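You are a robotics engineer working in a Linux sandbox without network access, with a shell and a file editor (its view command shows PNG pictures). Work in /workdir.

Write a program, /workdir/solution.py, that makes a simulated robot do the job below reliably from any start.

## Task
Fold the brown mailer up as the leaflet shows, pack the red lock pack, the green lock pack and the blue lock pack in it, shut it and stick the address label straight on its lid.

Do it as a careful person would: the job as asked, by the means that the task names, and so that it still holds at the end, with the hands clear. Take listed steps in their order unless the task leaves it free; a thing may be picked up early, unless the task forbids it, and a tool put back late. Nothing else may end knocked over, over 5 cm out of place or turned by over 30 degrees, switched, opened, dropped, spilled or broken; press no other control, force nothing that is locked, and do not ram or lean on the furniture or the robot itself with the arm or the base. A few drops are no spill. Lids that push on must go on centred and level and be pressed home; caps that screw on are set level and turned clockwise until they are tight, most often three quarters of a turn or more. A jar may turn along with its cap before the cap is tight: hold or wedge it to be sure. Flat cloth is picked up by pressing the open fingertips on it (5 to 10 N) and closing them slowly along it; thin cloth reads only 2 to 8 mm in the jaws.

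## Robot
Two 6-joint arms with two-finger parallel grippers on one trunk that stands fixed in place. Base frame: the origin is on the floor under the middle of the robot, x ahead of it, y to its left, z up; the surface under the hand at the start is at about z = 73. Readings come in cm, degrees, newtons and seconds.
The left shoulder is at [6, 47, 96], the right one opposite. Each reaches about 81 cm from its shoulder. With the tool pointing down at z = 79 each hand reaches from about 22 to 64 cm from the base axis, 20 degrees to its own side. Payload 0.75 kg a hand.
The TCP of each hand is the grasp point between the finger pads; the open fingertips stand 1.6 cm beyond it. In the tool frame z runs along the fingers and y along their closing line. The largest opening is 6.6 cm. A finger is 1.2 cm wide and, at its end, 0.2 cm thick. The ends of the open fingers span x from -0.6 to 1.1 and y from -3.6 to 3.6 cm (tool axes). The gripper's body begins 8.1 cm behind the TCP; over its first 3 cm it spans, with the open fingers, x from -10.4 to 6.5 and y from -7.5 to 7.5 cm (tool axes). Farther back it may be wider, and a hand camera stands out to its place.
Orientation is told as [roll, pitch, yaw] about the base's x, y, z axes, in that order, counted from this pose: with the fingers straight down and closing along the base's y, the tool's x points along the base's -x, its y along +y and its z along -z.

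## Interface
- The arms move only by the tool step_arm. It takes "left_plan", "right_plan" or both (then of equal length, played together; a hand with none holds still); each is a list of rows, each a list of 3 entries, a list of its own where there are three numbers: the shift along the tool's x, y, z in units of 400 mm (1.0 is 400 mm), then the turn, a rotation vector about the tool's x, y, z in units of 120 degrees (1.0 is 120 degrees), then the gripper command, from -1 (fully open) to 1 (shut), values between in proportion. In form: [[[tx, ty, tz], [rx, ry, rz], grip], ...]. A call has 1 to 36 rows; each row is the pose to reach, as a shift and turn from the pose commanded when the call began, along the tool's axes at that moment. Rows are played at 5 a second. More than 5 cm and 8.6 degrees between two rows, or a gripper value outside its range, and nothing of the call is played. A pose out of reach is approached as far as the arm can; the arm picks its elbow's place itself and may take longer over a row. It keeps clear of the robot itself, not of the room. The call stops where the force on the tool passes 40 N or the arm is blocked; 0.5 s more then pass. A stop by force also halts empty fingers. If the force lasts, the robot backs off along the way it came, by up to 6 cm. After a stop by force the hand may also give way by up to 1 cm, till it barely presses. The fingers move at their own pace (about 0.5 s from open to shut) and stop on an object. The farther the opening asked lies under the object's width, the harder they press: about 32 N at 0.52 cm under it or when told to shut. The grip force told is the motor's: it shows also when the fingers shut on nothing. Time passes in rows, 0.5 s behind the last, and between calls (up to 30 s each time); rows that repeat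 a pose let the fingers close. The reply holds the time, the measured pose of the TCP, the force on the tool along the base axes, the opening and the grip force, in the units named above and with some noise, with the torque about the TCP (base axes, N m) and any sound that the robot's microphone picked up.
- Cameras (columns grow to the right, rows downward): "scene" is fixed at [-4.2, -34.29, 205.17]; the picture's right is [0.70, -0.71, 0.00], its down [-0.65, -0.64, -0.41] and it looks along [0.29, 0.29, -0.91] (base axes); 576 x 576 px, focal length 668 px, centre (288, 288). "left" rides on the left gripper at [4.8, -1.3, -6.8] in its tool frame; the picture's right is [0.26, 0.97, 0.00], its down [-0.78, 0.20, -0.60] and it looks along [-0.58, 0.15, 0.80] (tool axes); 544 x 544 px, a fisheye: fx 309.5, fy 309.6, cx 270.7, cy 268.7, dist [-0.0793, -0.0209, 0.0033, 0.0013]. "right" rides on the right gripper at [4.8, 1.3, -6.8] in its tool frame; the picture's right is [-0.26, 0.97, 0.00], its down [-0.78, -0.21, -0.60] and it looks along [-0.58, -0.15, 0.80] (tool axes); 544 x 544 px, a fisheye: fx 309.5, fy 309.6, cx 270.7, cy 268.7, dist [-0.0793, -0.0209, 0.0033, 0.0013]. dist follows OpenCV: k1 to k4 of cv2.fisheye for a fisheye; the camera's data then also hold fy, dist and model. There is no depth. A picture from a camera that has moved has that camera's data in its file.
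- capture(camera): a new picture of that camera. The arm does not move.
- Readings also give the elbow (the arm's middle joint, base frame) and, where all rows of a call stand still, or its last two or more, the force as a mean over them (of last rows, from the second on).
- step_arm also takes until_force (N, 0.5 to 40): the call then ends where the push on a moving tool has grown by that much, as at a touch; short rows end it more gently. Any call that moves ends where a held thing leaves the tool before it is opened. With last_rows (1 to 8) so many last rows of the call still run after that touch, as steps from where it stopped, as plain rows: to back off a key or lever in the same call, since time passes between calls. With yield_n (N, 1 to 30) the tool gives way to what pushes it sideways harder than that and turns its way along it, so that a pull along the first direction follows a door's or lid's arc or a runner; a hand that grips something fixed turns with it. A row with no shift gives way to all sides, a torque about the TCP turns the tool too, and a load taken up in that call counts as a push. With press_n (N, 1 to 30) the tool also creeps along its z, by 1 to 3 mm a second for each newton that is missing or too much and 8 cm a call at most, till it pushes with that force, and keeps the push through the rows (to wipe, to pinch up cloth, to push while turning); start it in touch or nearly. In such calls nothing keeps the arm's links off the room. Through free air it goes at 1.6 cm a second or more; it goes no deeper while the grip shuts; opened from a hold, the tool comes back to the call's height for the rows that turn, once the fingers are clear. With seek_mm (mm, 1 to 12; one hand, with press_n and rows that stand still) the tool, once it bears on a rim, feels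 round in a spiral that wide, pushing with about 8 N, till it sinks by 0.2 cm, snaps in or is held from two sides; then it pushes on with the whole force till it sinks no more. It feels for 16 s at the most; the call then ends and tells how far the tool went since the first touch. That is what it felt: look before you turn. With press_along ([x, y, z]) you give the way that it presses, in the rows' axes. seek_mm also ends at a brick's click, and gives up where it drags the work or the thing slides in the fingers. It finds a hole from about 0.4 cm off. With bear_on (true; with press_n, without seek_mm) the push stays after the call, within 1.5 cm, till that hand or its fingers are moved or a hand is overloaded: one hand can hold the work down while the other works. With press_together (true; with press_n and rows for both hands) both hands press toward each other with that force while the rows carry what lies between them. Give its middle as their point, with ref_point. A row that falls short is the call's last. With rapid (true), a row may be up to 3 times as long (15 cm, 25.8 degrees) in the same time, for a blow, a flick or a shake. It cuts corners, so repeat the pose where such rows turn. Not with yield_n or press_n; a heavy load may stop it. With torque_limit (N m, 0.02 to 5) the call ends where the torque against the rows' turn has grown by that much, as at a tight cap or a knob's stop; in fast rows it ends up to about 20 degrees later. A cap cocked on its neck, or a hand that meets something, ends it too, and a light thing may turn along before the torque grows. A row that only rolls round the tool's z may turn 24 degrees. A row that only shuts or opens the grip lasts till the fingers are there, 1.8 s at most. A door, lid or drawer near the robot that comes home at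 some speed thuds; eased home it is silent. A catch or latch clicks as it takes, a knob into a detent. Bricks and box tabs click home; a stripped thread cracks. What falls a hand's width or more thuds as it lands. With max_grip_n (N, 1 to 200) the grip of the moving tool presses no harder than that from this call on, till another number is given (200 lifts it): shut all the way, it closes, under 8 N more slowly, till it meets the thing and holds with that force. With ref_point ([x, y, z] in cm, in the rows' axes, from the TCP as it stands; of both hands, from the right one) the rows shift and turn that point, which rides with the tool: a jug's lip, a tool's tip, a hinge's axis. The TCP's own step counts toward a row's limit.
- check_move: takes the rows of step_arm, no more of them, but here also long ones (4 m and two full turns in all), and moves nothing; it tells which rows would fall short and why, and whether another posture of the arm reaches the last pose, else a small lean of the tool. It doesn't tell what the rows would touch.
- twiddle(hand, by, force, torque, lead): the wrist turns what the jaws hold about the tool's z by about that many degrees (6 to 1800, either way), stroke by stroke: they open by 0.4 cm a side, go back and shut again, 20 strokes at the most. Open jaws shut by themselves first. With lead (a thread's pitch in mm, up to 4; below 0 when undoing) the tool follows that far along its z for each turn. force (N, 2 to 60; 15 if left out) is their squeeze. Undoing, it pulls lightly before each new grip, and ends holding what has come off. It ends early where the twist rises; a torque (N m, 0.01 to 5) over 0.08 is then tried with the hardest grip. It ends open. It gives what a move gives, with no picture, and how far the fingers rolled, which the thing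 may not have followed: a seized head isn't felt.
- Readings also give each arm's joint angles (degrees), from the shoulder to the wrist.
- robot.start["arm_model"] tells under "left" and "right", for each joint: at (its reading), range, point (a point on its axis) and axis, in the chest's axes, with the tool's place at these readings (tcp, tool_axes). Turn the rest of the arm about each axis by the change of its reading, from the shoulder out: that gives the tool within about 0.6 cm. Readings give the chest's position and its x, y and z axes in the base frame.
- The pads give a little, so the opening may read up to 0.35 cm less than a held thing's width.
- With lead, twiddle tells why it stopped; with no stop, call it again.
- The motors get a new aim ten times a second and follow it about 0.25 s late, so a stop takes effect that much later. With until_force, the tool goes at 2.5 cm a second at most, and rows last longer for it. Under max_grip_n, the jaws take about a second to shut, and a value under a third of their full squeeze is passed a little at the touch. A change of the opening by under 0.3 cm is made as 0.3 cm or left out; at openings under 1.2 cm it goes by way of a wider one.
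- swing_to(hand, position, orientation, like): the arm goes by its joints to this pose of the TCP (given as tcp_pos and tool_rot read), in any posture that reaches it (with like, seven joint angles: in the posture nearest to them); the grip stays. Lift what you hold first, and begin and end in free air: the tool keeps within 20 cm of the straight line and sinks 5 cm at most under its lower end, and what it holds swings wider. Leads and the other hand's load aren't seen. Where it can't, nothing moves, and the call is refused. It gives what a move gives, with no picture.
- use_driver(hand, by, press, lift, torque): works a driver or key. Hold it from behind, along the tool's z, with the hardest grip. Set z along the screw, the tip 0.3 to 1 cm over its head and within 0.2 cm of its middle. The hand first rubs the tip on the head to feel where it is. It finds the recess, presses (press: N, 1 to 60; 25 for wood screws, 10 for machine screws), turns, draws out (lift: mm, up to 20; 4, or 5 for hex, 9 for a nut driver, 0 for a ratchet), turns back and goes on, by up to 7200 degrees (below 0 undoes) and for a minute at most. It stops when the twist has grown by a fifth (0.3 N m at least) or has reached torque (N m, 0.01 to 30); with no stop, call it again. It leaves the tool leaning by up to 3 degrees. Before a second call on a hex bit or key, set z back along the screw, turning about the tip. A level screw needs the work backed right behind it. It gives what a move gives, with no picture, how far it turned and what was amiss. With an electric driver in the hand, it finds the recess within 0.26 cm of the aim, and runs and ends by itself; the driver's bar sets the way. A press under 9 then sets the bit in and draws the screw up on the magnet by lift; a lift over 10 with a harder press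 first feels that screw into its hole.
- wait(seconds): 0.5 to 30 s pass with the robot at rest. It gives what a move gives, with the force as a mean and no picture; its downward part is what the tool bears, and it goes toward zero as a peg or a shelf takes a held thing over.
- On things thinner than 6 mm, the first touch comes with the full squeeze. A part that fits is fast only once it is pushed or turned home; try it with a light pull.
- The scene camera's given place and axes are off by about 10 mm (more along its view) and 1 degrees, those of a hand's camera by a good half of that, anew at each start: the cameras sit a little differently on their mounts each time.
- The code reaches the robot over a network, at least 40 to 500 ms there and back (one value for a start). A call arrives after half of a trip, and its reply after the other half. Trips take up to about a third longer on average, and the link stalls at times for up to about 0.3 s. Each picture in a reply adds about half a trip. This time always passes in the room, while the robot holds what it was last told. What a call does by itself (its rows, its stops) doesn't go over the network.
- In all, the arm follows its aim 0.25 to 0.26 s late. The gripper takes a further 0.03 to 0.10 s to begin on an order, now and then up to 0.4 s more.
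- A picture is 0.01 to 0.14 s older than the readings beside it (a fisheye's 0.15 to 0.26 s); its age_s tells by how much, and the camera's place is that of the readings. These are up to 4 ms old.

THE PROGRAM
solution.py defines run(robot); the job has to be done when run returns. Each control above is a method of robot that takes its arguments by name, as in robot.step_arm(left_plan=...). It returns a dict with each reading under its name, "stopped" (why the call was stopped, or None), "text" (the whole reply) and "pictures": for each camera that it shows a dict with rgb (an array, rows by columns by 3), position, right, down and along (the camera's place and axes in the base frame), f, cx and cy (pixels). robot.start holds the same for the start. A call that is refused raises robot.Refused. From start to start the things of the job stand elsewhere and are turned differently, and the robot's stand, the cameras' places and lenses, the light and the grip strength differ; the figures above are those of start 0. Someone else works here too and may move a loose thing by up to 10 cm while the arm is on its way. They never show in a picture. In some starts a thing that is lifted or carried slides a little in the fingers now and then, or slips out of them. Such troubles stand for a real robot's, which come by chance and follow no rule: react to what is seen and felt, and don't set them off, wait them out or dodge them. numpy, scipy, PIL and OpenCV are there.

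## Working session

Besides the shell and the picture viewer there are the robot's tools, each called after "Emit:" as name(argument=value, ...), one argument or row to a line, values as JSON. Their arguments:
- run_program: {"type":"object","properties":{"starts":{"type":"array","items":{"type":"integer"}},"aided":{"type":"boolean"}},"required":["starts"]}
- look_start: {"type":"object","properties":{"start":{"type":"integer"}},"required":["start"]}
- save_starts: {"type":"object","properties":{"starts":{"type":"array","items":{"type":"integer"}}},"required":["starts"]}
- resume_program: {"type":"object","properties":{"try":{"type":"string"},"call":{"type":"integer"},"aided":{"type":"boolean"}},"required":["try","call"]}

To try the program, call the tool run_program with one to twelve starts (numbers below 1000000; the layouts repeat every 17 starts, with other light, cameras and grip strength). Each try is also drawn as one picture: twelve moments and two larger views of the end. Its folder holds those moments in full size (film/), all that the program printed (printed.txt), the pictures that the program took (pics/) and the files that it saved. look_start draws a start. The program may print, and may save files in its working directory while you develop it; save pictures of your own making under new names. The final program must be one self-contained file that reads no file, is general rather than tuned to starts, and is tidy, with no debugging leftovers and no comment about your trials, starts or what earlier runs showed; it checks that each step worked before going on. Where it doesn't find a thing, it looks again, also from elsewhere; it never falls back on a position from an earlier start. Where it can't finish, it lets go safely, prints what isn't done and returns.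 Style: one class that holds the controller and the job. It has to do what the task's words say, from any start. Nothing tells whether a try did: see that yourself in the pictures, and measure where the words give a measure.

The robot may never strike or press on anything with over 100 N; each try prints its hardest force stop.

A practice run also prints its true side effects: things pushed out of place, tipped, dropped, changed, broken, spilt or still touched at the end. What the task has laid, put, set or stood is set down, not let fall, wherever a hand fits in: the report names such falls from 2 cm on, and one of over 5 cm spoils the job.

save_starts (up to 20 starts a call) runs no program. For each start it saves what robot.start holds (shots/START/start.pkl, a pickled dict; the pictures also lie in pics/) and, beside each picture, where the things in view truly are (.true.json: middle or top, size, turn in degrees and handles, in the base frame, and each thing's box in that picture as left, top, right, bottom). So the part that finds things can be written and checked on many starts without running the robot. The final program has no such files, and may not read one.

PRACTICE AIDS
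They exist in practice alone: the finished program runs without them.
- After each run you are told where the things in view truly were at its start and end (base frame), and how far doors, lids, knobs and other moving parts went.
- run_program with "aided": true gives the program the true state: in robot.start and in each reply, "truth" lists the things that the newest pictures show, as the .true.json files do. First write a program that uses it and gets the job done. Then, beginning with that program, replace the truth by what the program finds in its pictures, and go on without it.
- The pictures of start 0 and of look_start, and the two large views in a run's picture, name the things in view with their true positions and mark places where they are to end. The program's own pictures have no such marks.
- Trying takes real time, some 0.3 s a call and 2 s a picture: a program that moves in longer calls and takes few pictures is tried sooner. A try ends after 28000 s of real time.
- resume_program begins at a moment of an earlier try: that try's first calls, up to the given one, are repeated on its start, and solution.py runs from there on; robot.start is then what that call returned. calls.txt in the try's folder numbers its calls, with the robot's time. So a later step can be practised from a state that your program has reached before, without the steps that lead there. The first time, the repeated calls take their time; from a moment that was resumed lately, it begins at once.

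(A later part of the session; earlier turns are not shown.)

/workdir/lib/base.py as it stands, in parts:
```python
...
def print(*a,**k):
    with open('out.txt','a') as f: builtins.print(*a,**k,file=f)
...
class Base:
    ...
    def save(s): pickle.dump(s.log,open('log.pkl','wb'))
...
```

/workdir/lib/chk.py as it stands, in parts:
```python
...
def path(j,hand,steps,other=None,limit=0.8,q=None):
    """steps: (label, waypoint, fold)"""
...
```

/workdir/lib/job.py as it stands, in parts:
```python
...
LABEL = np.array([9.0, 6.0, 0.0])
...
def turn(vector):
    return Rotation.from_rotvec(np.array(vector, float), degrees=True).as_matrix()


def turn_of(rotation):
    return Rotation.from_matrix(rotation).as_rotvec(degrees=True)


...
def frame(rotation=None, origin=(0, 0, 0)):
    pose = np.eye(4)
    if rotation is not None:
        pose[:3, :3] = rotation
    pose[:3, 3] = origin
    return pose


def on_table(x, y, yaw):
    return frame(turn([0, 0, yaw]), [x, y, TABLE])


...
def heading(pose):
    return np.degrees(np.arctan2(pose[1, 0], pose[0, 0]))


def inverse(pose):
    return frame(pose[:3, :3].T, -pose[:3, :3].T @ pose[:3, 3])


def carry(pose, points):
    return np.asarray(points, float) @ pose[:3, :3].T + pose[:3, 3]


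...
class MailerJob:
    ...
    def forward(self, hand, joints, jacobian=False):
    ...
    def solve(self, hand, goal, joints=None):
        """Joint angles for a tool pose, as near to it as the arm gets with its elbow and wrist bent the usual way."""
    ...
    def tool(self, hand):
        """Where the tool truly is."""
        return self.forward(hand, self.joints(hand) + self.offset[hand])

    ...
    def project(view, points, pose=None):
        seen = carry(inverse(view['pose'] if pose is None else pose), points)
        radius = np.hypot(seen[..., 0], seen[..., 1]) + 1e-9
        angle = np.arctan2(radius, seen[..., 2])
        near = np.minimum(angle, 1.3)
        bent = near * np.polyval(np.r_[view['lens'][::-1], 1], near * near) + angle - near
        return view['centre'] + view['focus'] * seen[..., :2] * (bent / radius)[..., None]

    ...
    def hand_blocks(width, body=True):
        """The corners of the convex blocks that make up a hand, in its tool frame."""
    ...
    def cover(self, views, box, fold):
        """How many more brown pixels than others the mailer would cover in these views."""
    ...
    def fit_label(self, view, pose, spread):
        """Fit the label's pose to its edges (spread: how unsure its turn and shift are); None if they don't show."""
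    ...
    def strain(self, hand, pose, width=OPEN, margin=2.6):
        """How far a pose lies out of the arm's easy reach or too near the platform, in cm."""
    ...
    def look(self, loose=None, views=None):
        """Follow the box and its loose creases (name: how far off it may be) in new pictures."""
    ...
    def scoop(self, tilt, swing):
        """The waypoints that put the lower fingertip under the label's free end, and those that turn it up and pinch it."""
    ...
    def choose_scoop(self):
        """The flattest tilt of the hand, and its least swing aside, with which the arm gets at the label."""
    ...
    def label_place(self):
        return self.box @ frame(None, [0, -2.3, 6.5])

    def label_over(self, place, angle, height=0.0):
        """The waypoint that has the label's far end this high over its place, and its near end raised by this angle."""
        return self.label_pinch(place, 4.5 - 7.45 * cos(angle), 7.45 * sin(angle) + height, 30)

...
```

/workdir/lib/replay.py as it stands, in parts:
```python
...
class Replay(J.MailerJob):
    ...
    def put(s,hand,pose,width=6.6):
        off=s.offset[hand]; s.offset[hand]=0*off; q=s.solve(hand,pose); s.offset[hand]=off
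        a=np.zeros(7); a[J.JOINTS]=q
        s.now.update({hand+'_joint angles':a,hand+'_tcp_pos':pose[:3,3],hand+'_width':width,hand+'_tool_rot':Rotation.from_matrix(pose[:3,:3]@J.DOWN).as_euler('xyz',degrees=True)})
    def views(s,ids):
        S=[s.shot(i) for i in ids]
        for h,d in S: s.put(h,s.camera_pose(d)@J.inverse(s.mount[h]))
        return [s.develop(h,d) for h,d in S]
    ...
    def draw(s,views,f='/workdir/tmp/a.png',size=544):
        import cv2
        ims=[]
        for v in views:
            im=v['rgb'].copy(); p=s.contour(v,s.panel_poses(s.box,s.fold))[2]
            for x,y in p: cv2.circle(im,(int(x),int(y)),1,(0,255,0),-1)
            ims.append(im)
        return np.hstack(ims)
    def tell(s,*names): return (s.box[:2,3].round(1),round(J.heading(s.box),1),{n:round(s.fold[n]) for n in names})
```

View /workdir/tmp/a.png

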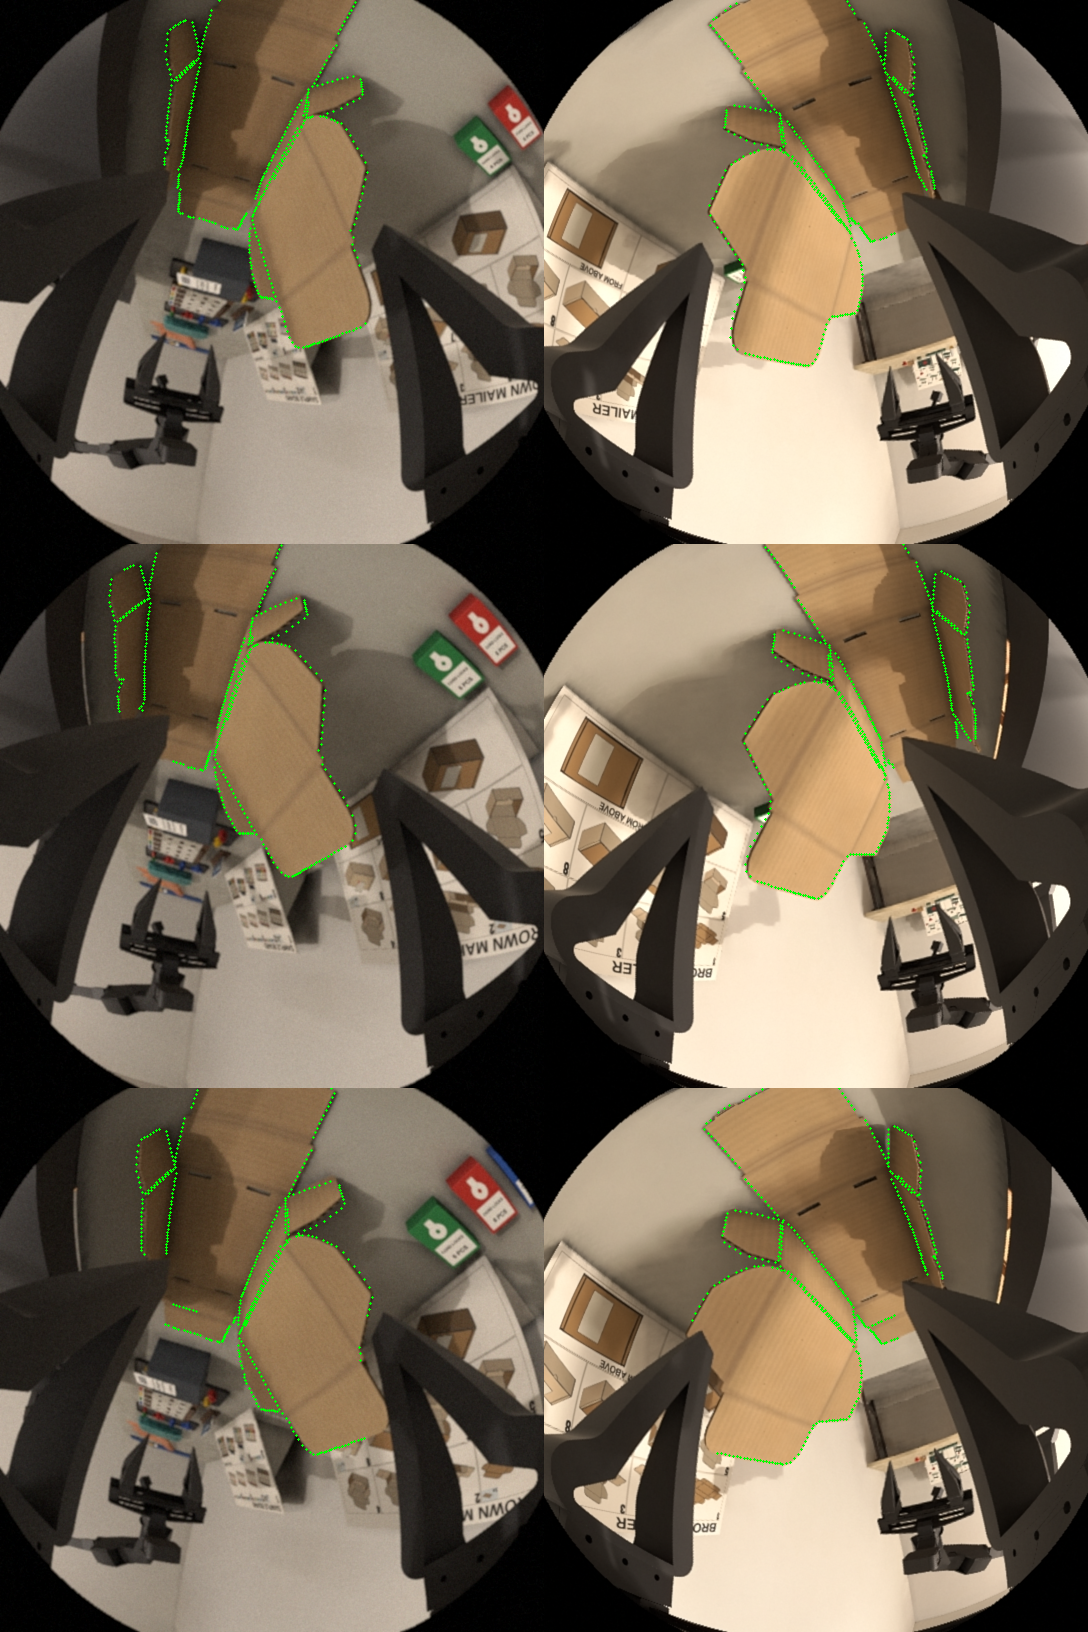

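```bash
cd /workdir && for d in runs/101_*; do echo -n "$(basename $d): "; awk '{if($4=="wait")printf "%s:%.1f ",$1,$2-p; p=$2}' $d/calls.txt; echo; done; head -5 runs/101_start105/calls.txt; grep -h '^   !' runs/09[5-9]_*/out.txt runs/100_*/out.txt | sed 's/^   ![0-9]* \[[0-9.]*\] //' | sed 's/[0-9.]\+/N/g' | cut -c1-140 | sort | uniq -c | sort -rn | head -20
```

```text
101_start100: 169:18.7 198:15.0 406:14.8 
101_start101: 154:18.7 183:14.8 382:14.7 
101_start102: 137:18.6 167:14.7 353:14.6 
101_start103: 135:18.6 164:14.7 367:14.6 
101_start104: 127:18.6 156:14.6 350:14.5 
101_start105: 137:18.6 172:14.7 397:14.6 
101_start106: 127:18.6 158:14.7 362:14.6 
101_start107: 139:18.6 170:1.3 
101_start108: 161:18.6 190:14.7 388:14.5 
101_start109: 179:18.7 213:14.7 423:14.7 462:14.6 
101_start110: 144:18.6 178:14.7 380:14.6 
101_start111: 263:18.6 292:14.7 484:14.7 
1 2.0 s step_arm
2 2.1 s capture
3 2.4 s capture
4 5.4 s step_arm
5 5.5 s capture
    175 stopped in row N (left hand): the force on the tool passed its limit at N N (the readings are from after the stop); the commanded pose is no
     59 heard: click, click
     25 stopped in row N (right hand): the force on the tool passed its limit at N N (the readings are from after the stop); the commanded pose is n
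      9 right hand out of reach, approached as far as the arm can: row N (row N: the arm would meet the robot's body; short by N cm and N degrees)
      6 stopped in row N (left hand): the held thing left the tool; the commanded pose is now the measured one
      4 stopped in row N (right hand): the held thing left the tool; the commanded pose is now the measured one
      3 left hand out of reach, approached as far as the arm can: row N (row N: the arm would meet the robot's body; short by N cm and N degrees)
      1 stopped in row N (left hand): the force on the tool changed by as much as was asked; the commanded pose now lies on the row's line, as far a
      1 stopped (left hand): the force on the tool passed its limit at N N (the readings are from after the stop); the commanded pose is now the mea
      1 left hand out of reach, approached as far as the arm can: row N (row N: the arm can't take that pose from this posture; short by N cm and N 
      1 heard: thud
```

```bash
cd /workdir && for s in 104 105 106 102; do echo "## $s"; tail -52 runs/101_start$s/calls.txt | awk '{if(p)printf "%s%.1f ",substr($4,1,1)=="c"?"C":"",$2-p; p=$2}'; echo; done; cat > tmp/r2.py <<'EOF'
import sys; sys.path.insert(0,'/workdir/lib')
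from replay import *
import cv2
ims=[]
for name in ('101_105','101_104'):
    j=Replay(name); print(j.ids[-10:])
    k=-5 if name=='101_105' else -6
    j.fold.update({'front':90,'back':90,'lid':91,'tuck':89,'left wing':95,'right wing':100,**{f'{s} {p}':a for s in J.SIDE for p,a in zip(('outer', 'top', 'inner', 'front ear', 'back ear'),(90,81,98,87,87))}})
    j.box=J.on_table(39.5,1,0)
    V=j.views(j.ids[k:k+2]); j.look({},V); print(j.tell('lid')); 
    V2=j.views([j.ids[k+3]]); print(V2[0]['pose'][:3,3])
    ims.append(np.hstack([j.draw(V),j.draw(V2)]))
Image.fromarray(np.vstack(ims)).save('tmp/a.png')
EOF
python3 tmp/r2.py
```

```text
## 104
C0.1 4.8 0.8 1.4 3.8 1.8 1.8 1.3 1.4 1.8 1.6 1.3 3.4 1.8 3.5 C0.1 C0.2 2.6 3.3 1.6 1.8 C0.1 C0.1 3.2 C0.1 1.3 1.8 3.0 2.6 3.4 2.2 C0.1 0.9 2.6 4.6 2.8 2.0 4.4 1.3 3.8 3.8 2.2 C0.1 5.1 3.3 3.2 3.2 1.0 3.4 C0.0 1.8 
## 105
3.8 C0.2 C0.2 4.8 1.3 3.8 1.9 1.8 1.6 2.0 1.8 1.7 1.4 3.4 1.9 3.7 C0.1 C0.2 2.9 3.3 1.6 1.9 C0.1 C0.2 3.9 0.8 C0.1 1.5 1.6 3.5 3.0 4.5 0.8 0.9 2.2 C0.1 1.3 0.8 0.9 2.6 4.9 2.8 2.1 4.4 1.5 3.8 4.3 2.2 C0.2 2.0 1.9 
## 106
1.3 3.7 1.9 2.0 1.6 1.5 1.8 1.7 1.2 3.4 1.8 3.6 C0.1 C0.1 2.7 3.6 1.6 1.8 C0.1 C0.2 3.3 1.0 C0.1 1.4 0.8 1.8 3.0 2.7 3.3 2.3 C0.0 1.0 0.8 2.6 4.6 2.8 2.0 4.4 1.4 3.8 3.8 2.2 C0.1 5.2 3.2 3.3 3.2 1.0 3.4 C0.1 1.8 
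## 102
1.4 3.8 1.7 1.9 1.6 1.4 1.8 1.8 1.2 3.4 1.7 3.6 C0.1 C0.2 2.6 3.5 1.6 1.8 C0.1 C0.1 4.2 C0.1 1.3 1.8 3.0 2.7 3.4 0.8 0.8 2.2 C0.0 1.2 0.9 2.6 4.6 2.8 1.9 4.4 1.4 3.8 4.1 2.2 C0.1 5.1 3.2 3.2 3.2 1.1 3.4 C0.1 1.7 
   calibrated [ 0.6 -0.1 -0.1  0.4 -0.5  0.6  0.1 -0.1] [1.6 0.9 1.2 1.3 0.6 1.1 1.1 0.7 1.5 0.9] {'left': array([-1.33,  0.03, -0.16,  2.64,  2.12, -0.68]), 'right': array([ 1.06, -0.24,  0.77, -2.12, -2.87, -0.04])} {'left': array([ 0.22, -0.17, -0.43]), 'right': array([ 0.26,  0.34, -0.64])}
adjust True
[458, 463, 464, 479, 480, 485, 486, 489, 499, 512]
   edges 231 258
(array([39.7,  0.9]), np.float64(-0.5), {'lid': 91})
[45.81 13.71 96.81]
   calibrated [-0.1 -0.1  0.   0.6 -0.2 -0.  -0.1  0.3] [0.4 1.  0.6 1.2 0.8 0.3 0.8 0.4 0.7 0.4] {'left': array([-0.01,  0.12, -0.15,  0.12,  0.24,  2.71]), 'right': array([-0.78,  0.11,  0.17,  1.63, -0.28,  3.08])} {'left': array([-0.35,  0.1 , -0.9 ]), 'right': array([ 0.31,  0.16, -1.6 ])}
adjust True
[413, 414, 430, 431, 436, 437, 439, 447, 458, 466]
   edges 229 257
(array([39.7,  0.7]), np.float64(0.7), {'lid': 91})
[45.03 13.84 97.41]
```

View /workdir/tmp/a.png

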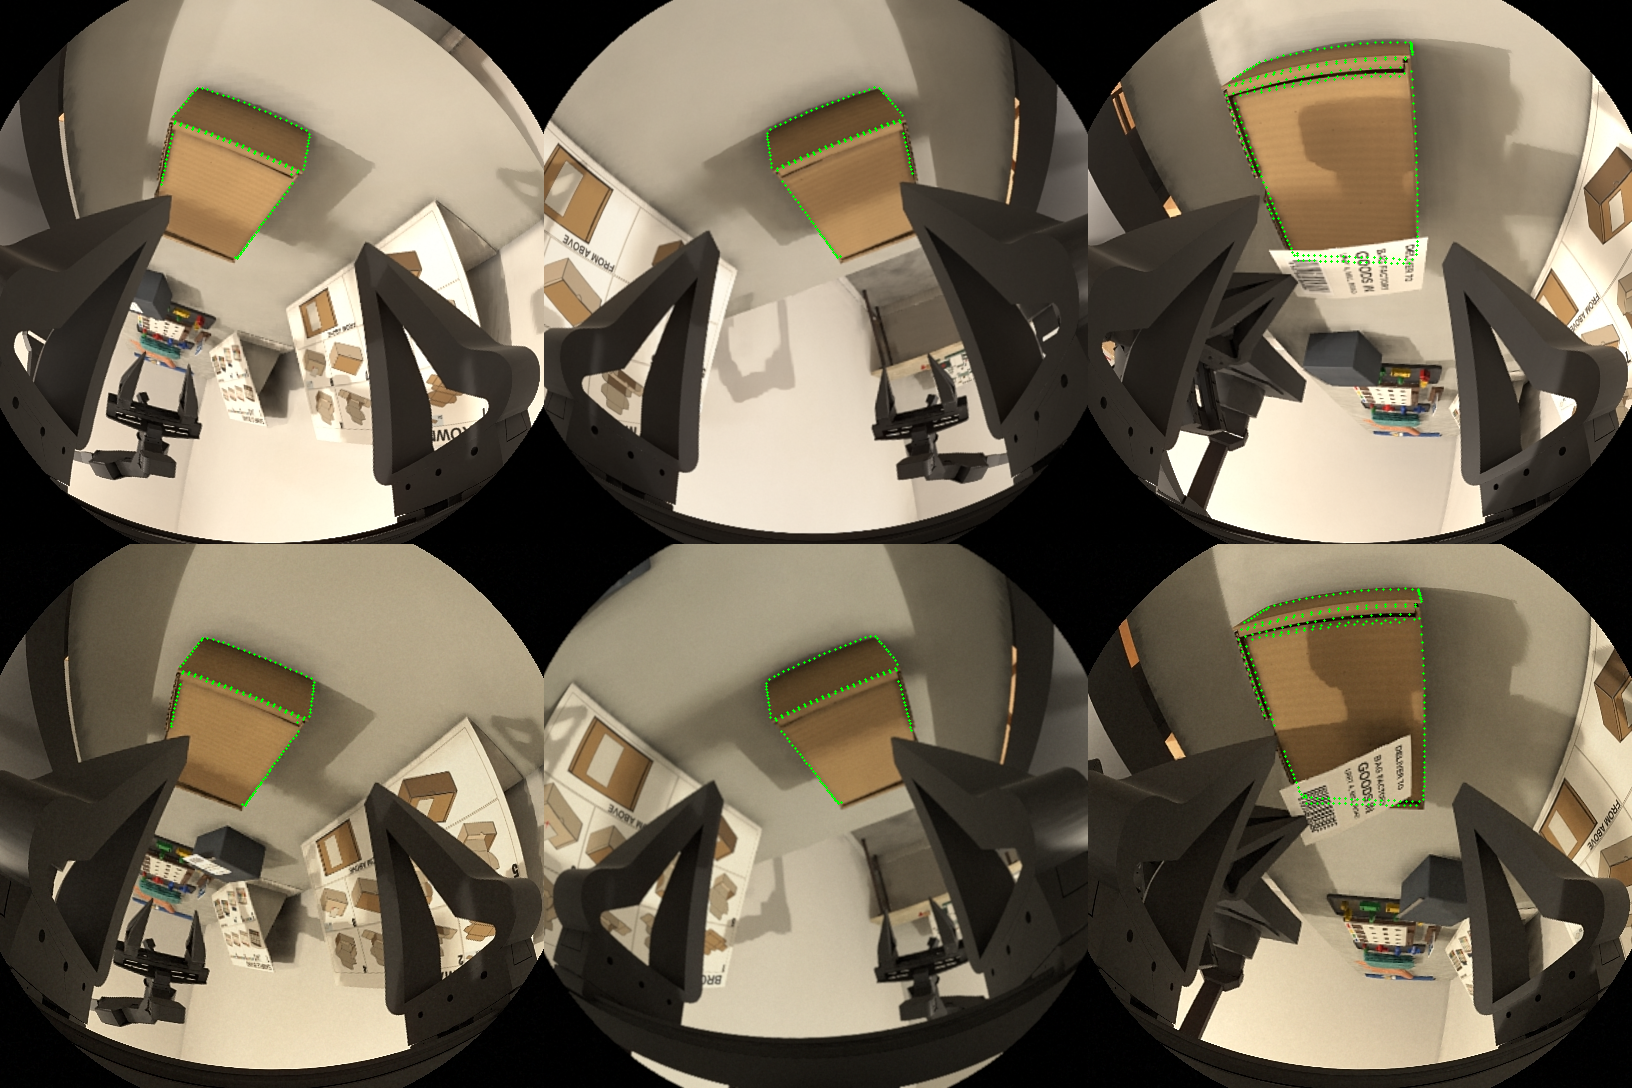

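```bash
cd /workdir && cat > tmp/r3.py <<'EOF'
import sys; sys.path.insert(0,'/workdir/lib')
from replay import *
import cv2
from scipy.optimize import least_squares
from job import *
ims=[]
for name,lab,C in (('101_105',(27.4,-43.7,-74),[(339,237),(334,291),(205,297),(181,251)]),('101_104',(46.4,-33.5,-112),[(322,191),(326,258),(218,301),(192,243)])):
    j=Replay(name)
    k=-5 if name=='101_105' else -6
    j.fold.update({'front':90,'back':90,'lid':91,'tuck':89,'left wing':95,'right wing':100,**{f'{s} {p}':a for s in J.SIDE for p,a in zip(('outer', 'top', 'inner', 'front ear', 'back ear'),(90,81,98,87,87))}})
    j.box=J.on_table(39.5,1,0)
    V=j.views(j.ids[k:k+2]); j.look({},V)
    j.label=frame(turn([0,0,lab[2]+90]),[lab[0],lab[1],80.5])
    v=j.views([j.ids[k+2]])[0]; L=j.fit_label(v,j.label,[0,0,4,1,1,0.3]); print('label',L[:3,3],heading(L)); j.label=L
    ts=j.choose_scoop(); print('scoop',ts,[round(j.strain('right',w[0],w[1],1.0),1) for way in j.scoop(*ts) for w in way]); j.scoop(*ts)
    for ang,h in ((37,7),(37,2),(37,0),(22,0),(7,0)):
        p=j.label_over(j.label_place(),ang,h)[0]; print(ang,h,round(j.strain('right',p,0,1.0),2),j.solve('right',p))
    pose=j.label_over(j.label_place(),37,2)[0]; j.put('right',j.forward('right',j.solve('right',pose)-j.offset['right']),0)
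    v=j.views([j.ids[k+3]])[0]
    meant = j.tool('right') @ inverse(j.swing) @ frame([[0, -1, 0], [0, 0, -1], [1, 0, 0]], [0.25, 0, 1.6])
    meant = meant @ frame(turn([0, 7, 0])) @ frame(None, [2.9, 0, 0])
    seen=j.fit_label(v,meant,[1, 2, 6, 0.9, 0.7, 0.1]); g=inverse(meant)@seen; print('held',g[:3,3],turn_of(g[:3,:3]))
    E=LABEL/2*[[1,1,0],[1,-1,0],[-1,-1,0],[-1,1,0]]
    f=lambda x:(j.project(v,carry(meant@frame(turn(x[:3]),x[3:]),E))-C).ravel()
    r=least_squares(f,np.zeros(6)); print('corners',r.x,r.fun)
    im=v['rgb'].copy()
    for P,c in((meant,(255,0,0)),(seen,(0,255,0))):
        cv2.polylines(im,[j.project(v,carry(P,E)).astype(np.int32)],True,c,1)
    for B in j.hand_blocks(0,False):
        for x,y in j.project(v,carry(j.tool('right'),B)): cv2.circle(im,(int(x),int(y)),1,(0,255,255),-1)
    ims.append(cv2.resize(im[150:420,60:400],None,fx=2.3,fy=2.3))
Image.fromarray(np.hstack(ims)).save('tmp/a.png')
EOF
python3 tmp/r3.py; grep -h -E 'tilt [0-9]+ -?[0-9]+$|held' runs/09[5-9]_*/out.txt runs/100_*/out.txt | grep -E '^   (tilt|held)' | paste - - | sed 's/array//g'
```

```text
   edges 231 258
label [ 27.75 -43.72  80.71] 16.634418415100825
scoop (76, -12) [np.float64(0.0), np.float64(0.0), np.float64(0.0), np.float64(0.0), np.float64(0.0), np.float64(0.0), np.float64(0.0)]
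37 7 0.0 [ 71.49  28.76  97.6  -80.67  48.73  31.12]
37 2 0.0 [ 71.49  34.78  98.59 -86.87  47.97  40.44]
37 0 0.0 [ 71.49  37.41  98.54 -89.21  47.88  43.93]
22 0 0.0 [ 72.69  39.38  99.09 -90.57  48.69  47.3 ]
7 0 0.0 [ 73.3   41.9   99.   -92.21  49.15  50.51]
held [ 1.43 -2.75  0.07] [ -0.2  -24.73  -2.6 ]
corners [  5.79 -28.3   -0.45   0.03   0.07   1.66] [ 0.9   0.6  -1.77 -0.67  2.22  1.11 -1.35 -1.04]
   edges 229 257
label [ 46.11 -33.61  80.76] -21.432656478898476
scoop (56, 0) [np.float64(0.0), np.float64(0.0), np.float64(0.0), np.float64(0.0), np.float64(0.0), np.float64(0.0), np.float64(0.0)]
37 7 0.0 [ 73.31  34.14  87.29 -70.53  61.26  21.64]
37 2 0.0 [ 73.31  39.63  88.37 -74.1   59.27  28.84]
37 0 0.0 [ 73.31  42.05  88.35 -75.5   58.64  31.55]
22 0 0.0 [ 74.42  43.81  88.97 -76.29  58.87  34.49]
7 0 0.0 [ 74.99  46.13  88.92 -77.28  58.75  37.18]
held [0.4  0.16 0.01] [-0.12 -0.86 -0.67]
corners [-5.23 -5.35 -1.    0.49 -0.16 -0.25] [ 0.12  1.42  0.04 -1.4   0.46  0.94 -0.6  -0.95]
   held None	   held (([0.73, 0.06, 0.03]), ([-2.17,  0.87,  0.16]))
   tilt 64 12	   held None
   tilt 64 12	   held (([ 1.09, -0.88,  0.02]), ([ -4.44, -20.99,  26.29]))
   tilt 76 12	   held (([-1.63, -0.21,  0.07]), ([-1.41,  0.62,  0.64]))
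   tilt 72 -12	   held (([-1.05,  0.65, -0.05]), ([-0.12,  1.28,  2.07]))
   tilt 56 12	   held (([ 0.11, -0.28,  0.09]), ([-1.86, -1.29, -0.03]))
   tilt 56 0	   held (([ 1.01, -5.75, -3.72]), ([-12.55,  -7.07,  10.02]))
   tilt 56 24	   held (([ 0.96, -0.39,  0.1 ]), ([-1.72,  0.46, -0.49]))
   tilt 56 24	   held (([0.25, 0.03, 0.3 ]), ([-0.05, -1.19, -0.03]))
   tilt 64 12	   held (([0.25, 0.11, 0.51]), ([ 0.34, -0.34, -0.67]))
   tilt 56 0	   held (([0.47, 0.3 , 0.13]), ([-1.17,  0.06, -0.08]))
   tilt 56 24	   held (([0.45, 0.15, 0.11]), ([-1.33, -1.19, -0.44]))
   tilt 56 12	   held (([ 0.28,  0.03, -0.05]), ([-0.24, -0.63,  0.33]))
   tilt 56 0	   held (([ 0.38,  0.36, -0.13]), ([-1.3 ,  0.15, -1.08]))
   tilt 56 0	   held (([ 0.68,  0.17, -0.14]), ([-0.81, -0.11, -0.58]))
   tilt 56 0	   held (([0.35, 0.3 , 0.33]), ([-0.03, -0.1 , -0.13]))
   tilt 56 12	   held (([0.51, 0.47, 0.58]), ([-1.  , -1.42, -0.1 ]))
   tilt 64 12	   held (([0.37, 0.12, 0.27]), ([-0.92, -0.23, -1.2 ]))
   tilt 56 24	   held (([ 0.24, -0.1 ,  0.44]), ([-0.11, -1.03, -0.89]))
   tilt 56 12	   held (([1.  , 0.31, 0.23]), ([-1.1 , -0.12, -0.64]))
   tilt 56 24	   held (([0.49, 0.09, 0.02]), ([-0.61, -0.79, -0.82]))
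   tilt 56 0	   held (([-0.25,  0.35,  0.01]), ([-0.97,  0.33, -0.23]))
```

View /workdir/tmp/a.png

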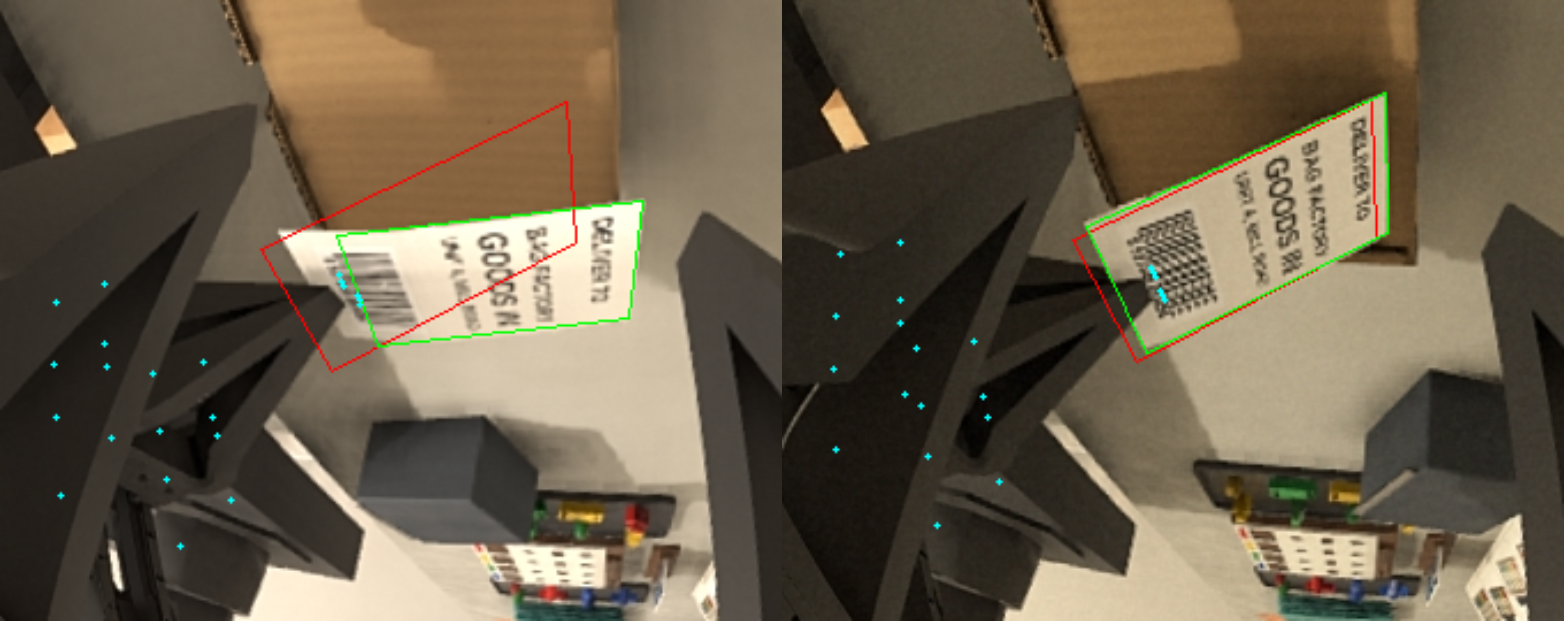

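```bash
cd /workdir && python3 - <<'EOF'
from PIL import Image
import numpy as np
def crop(f,b,s=7):
    a=np.array(Image.open(f).convert('RGB').crop(b)).astype(float)/255
    return Image.fromarray((a**0.6*255).astype(np.uint8)).resize(((b[2]-b[0])*s,(b[3]-b[1])*s),Image.BICUBIC)
A=crop('runs/101_start105/pics/499_left.png',(130,230,240,330)); B=crop('runs/101_start104/pics/447_left.png',(130,220,240,320))
C=Image.open('runs/101_start105/pics/489_right.png').convert('RGB'); D=Image.open('runs/101_start105/film/11_1051s.png').convert('RGB') if False else Image.open('runs/101_start105/film.png').convert('RGB').crop((640,600,1280,1000))
im=Image.new('RGB',(1540,1244)); im.paste(A,(0,0)); im.paste(B,(770,0)); im.paste(C,(0,700)); im.paste(D.resize((870,544)),(600,700)); im.save('tmp/a.png')
EOF
```

```text
(no output)
```

View /workdir/tmp/a.png

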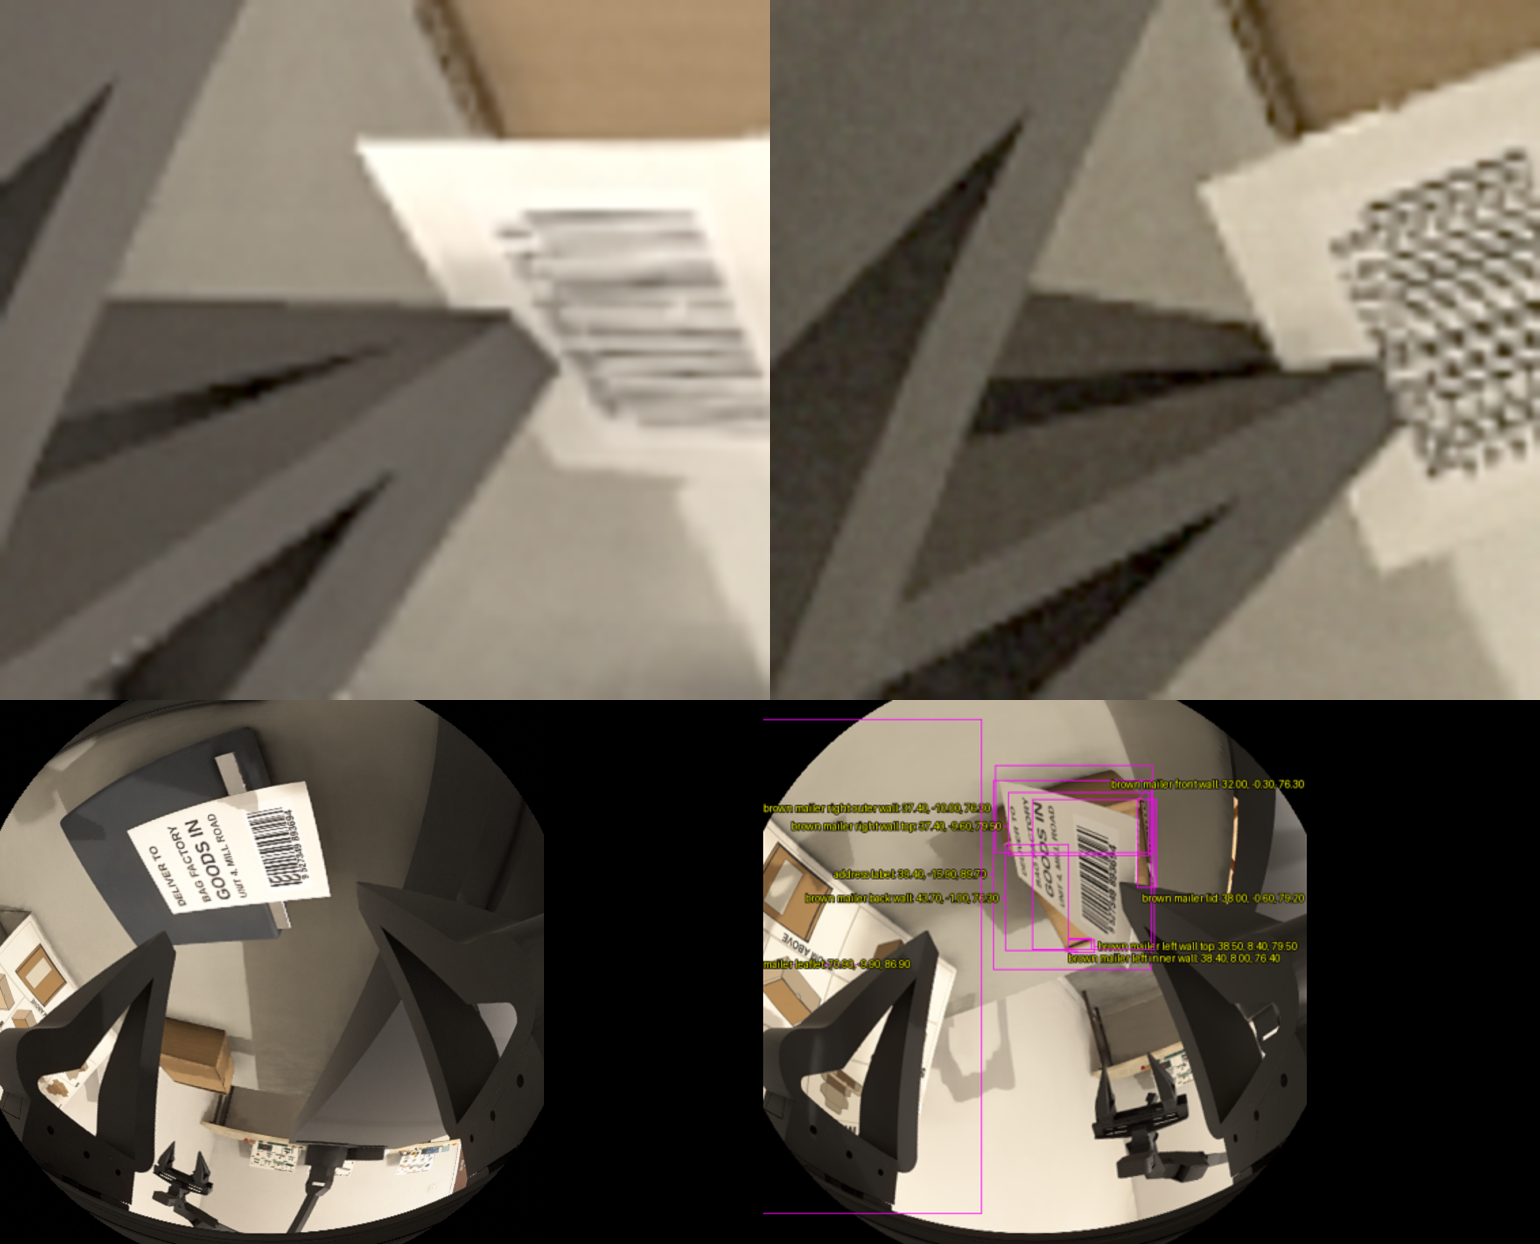

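```bash
cd /workdir && cat > tmp/r4.py <<'EOF'
import sys; sys.path.insert(0,'/workdir/lib')
from replay import *
j=Replay('101_100'); ims=[]
j.fold.update({'front':90,'back':90,'lid':-10,'tuck':60,'left wing':100,'right wing':100,**{f'{s} {p}':a for s in J.SIDE for p,a in zip(('outer', 'top', 'inner', 'front ear', 'back ear'),(90,81,98,87,87))}})
j.box=J.on_table(32,1,0)
tr=j.track
def track(*a,**k):
    r=tr(*a,**k); e=r[3]; print('     free good',e['good'][e['free']].mean().round(2),e['free'].sum(),'all',e['good'].mean().round(2),r[0][:2,3],round(J.heading(r[0])),round(r[1]['lid']),'cover',round(j.cover(a[0],r[0],r[1])), 'brown',[int((v['card']*(1-v['hidden'])).sum()) for v in a[0]]); return r
j.track=track
for i,pre,loose in ((464,{},{'lid': 30, 'tuck': 45, 'left wing': 40, 'right wing': 40}),(470,{'lid':22},{'lid':45,'tuck':25}),(476,{'lid':50},{'lid':45,'tuck':25}),(492,{'lid':91,'tuck':89},{'lid':55}),(498,{'lid':91},{})):
    j.fold.update(pre)
    if i==498: j.box=J.on_table(39.5,1,0)
    V=j.views([i,i+1]); j.look(loose,V); print(i,j.tell('lid','tuck','left wing','right wing'))
    if i>470: ims.append(j.draw(V))
Image.fromarray(np.vstack(ims)).resize((870,1305)).save('tmp/a.png')
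EOF
python3 tmp/r4.py
```

```text
   calibrated [0.9 0.  0.5 0.1 0.1 0.2 0.5 0.4] [0.5 1.7 0.5 1.6 0.7 1.  0.6 1.4 1.  1.6] {'left': array([ 0.16,  0.19, -0.02, -0.89, -0.38,  1.54]), 'right': array([-0.15,  0.54, -0.41, -1.25,  0.81, -1.7 ])} {'left': array([ 1.  , -0.13,  0.12]), 'right': array([0.25, 0.24, 0.58])}
adjust True
     free good 0.92 323 all 0.81 [32.01 -0.8 ] 3 -10 cover 36403 brown [26230, 26943]
   edges 495 609
464 (array([32. , -0.8]), np.float64(2.7), {'lid': -10, 'tuck': 63, 'left wing': 89, 'right wing': 105})
     free good 0.92 304 all 0.76 [33.35 -0.74] 3 22 cover 33850 brown [25621, 22603]
   edges 474 620
470 (array([33.4, -0.7]), np.float64(3.0), {'lid': 22, 'tuck': 63, 'left wing': 89, 'right wing': 105})
     free good 0.15 197 all 0.3 [29.05 -0.98] 3 92 cover 5343 brown [15381, 13400]
   poor look 0.14720812182741116
     free good 0.97 156 all 0.76 [24.8  -1.25] 4 28 cover 20459 brown [15381, 13400]
   edges 316 416
476 (array([24.8, -1.3]), np.float64(3.8), {'lid': 28, 'tuck': 63, 'left wing': 89, 'right wing': 105})
     free good 0.67 196 all 0.7 [31.53 -0.51] 9 97 cover 19477 brown [17925, 22149]
   edges 261 371
492 (array([31.5, -0.5]), np.float64(8.6), {'lid': 97, 'tuck': 89, 'left wing': 89, 'right wing': 105})
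     free good 0.17 199 all 0.29 [34.94 -0.07] 10 91 cover 6800 brown [18313, 14633]
   poor look 0.1658291457286432
     free good 0.78 190 all 0.78 [31.52 -0.7 ] 10 86 cover 17567 brown [18313, 14633]
   edges 335 429
498 (array([31.5, -0.7]), np.float64(9.8), {'lid': 86, 'tuck': 89, 'left wing': 89, 'right wing': 105})
```

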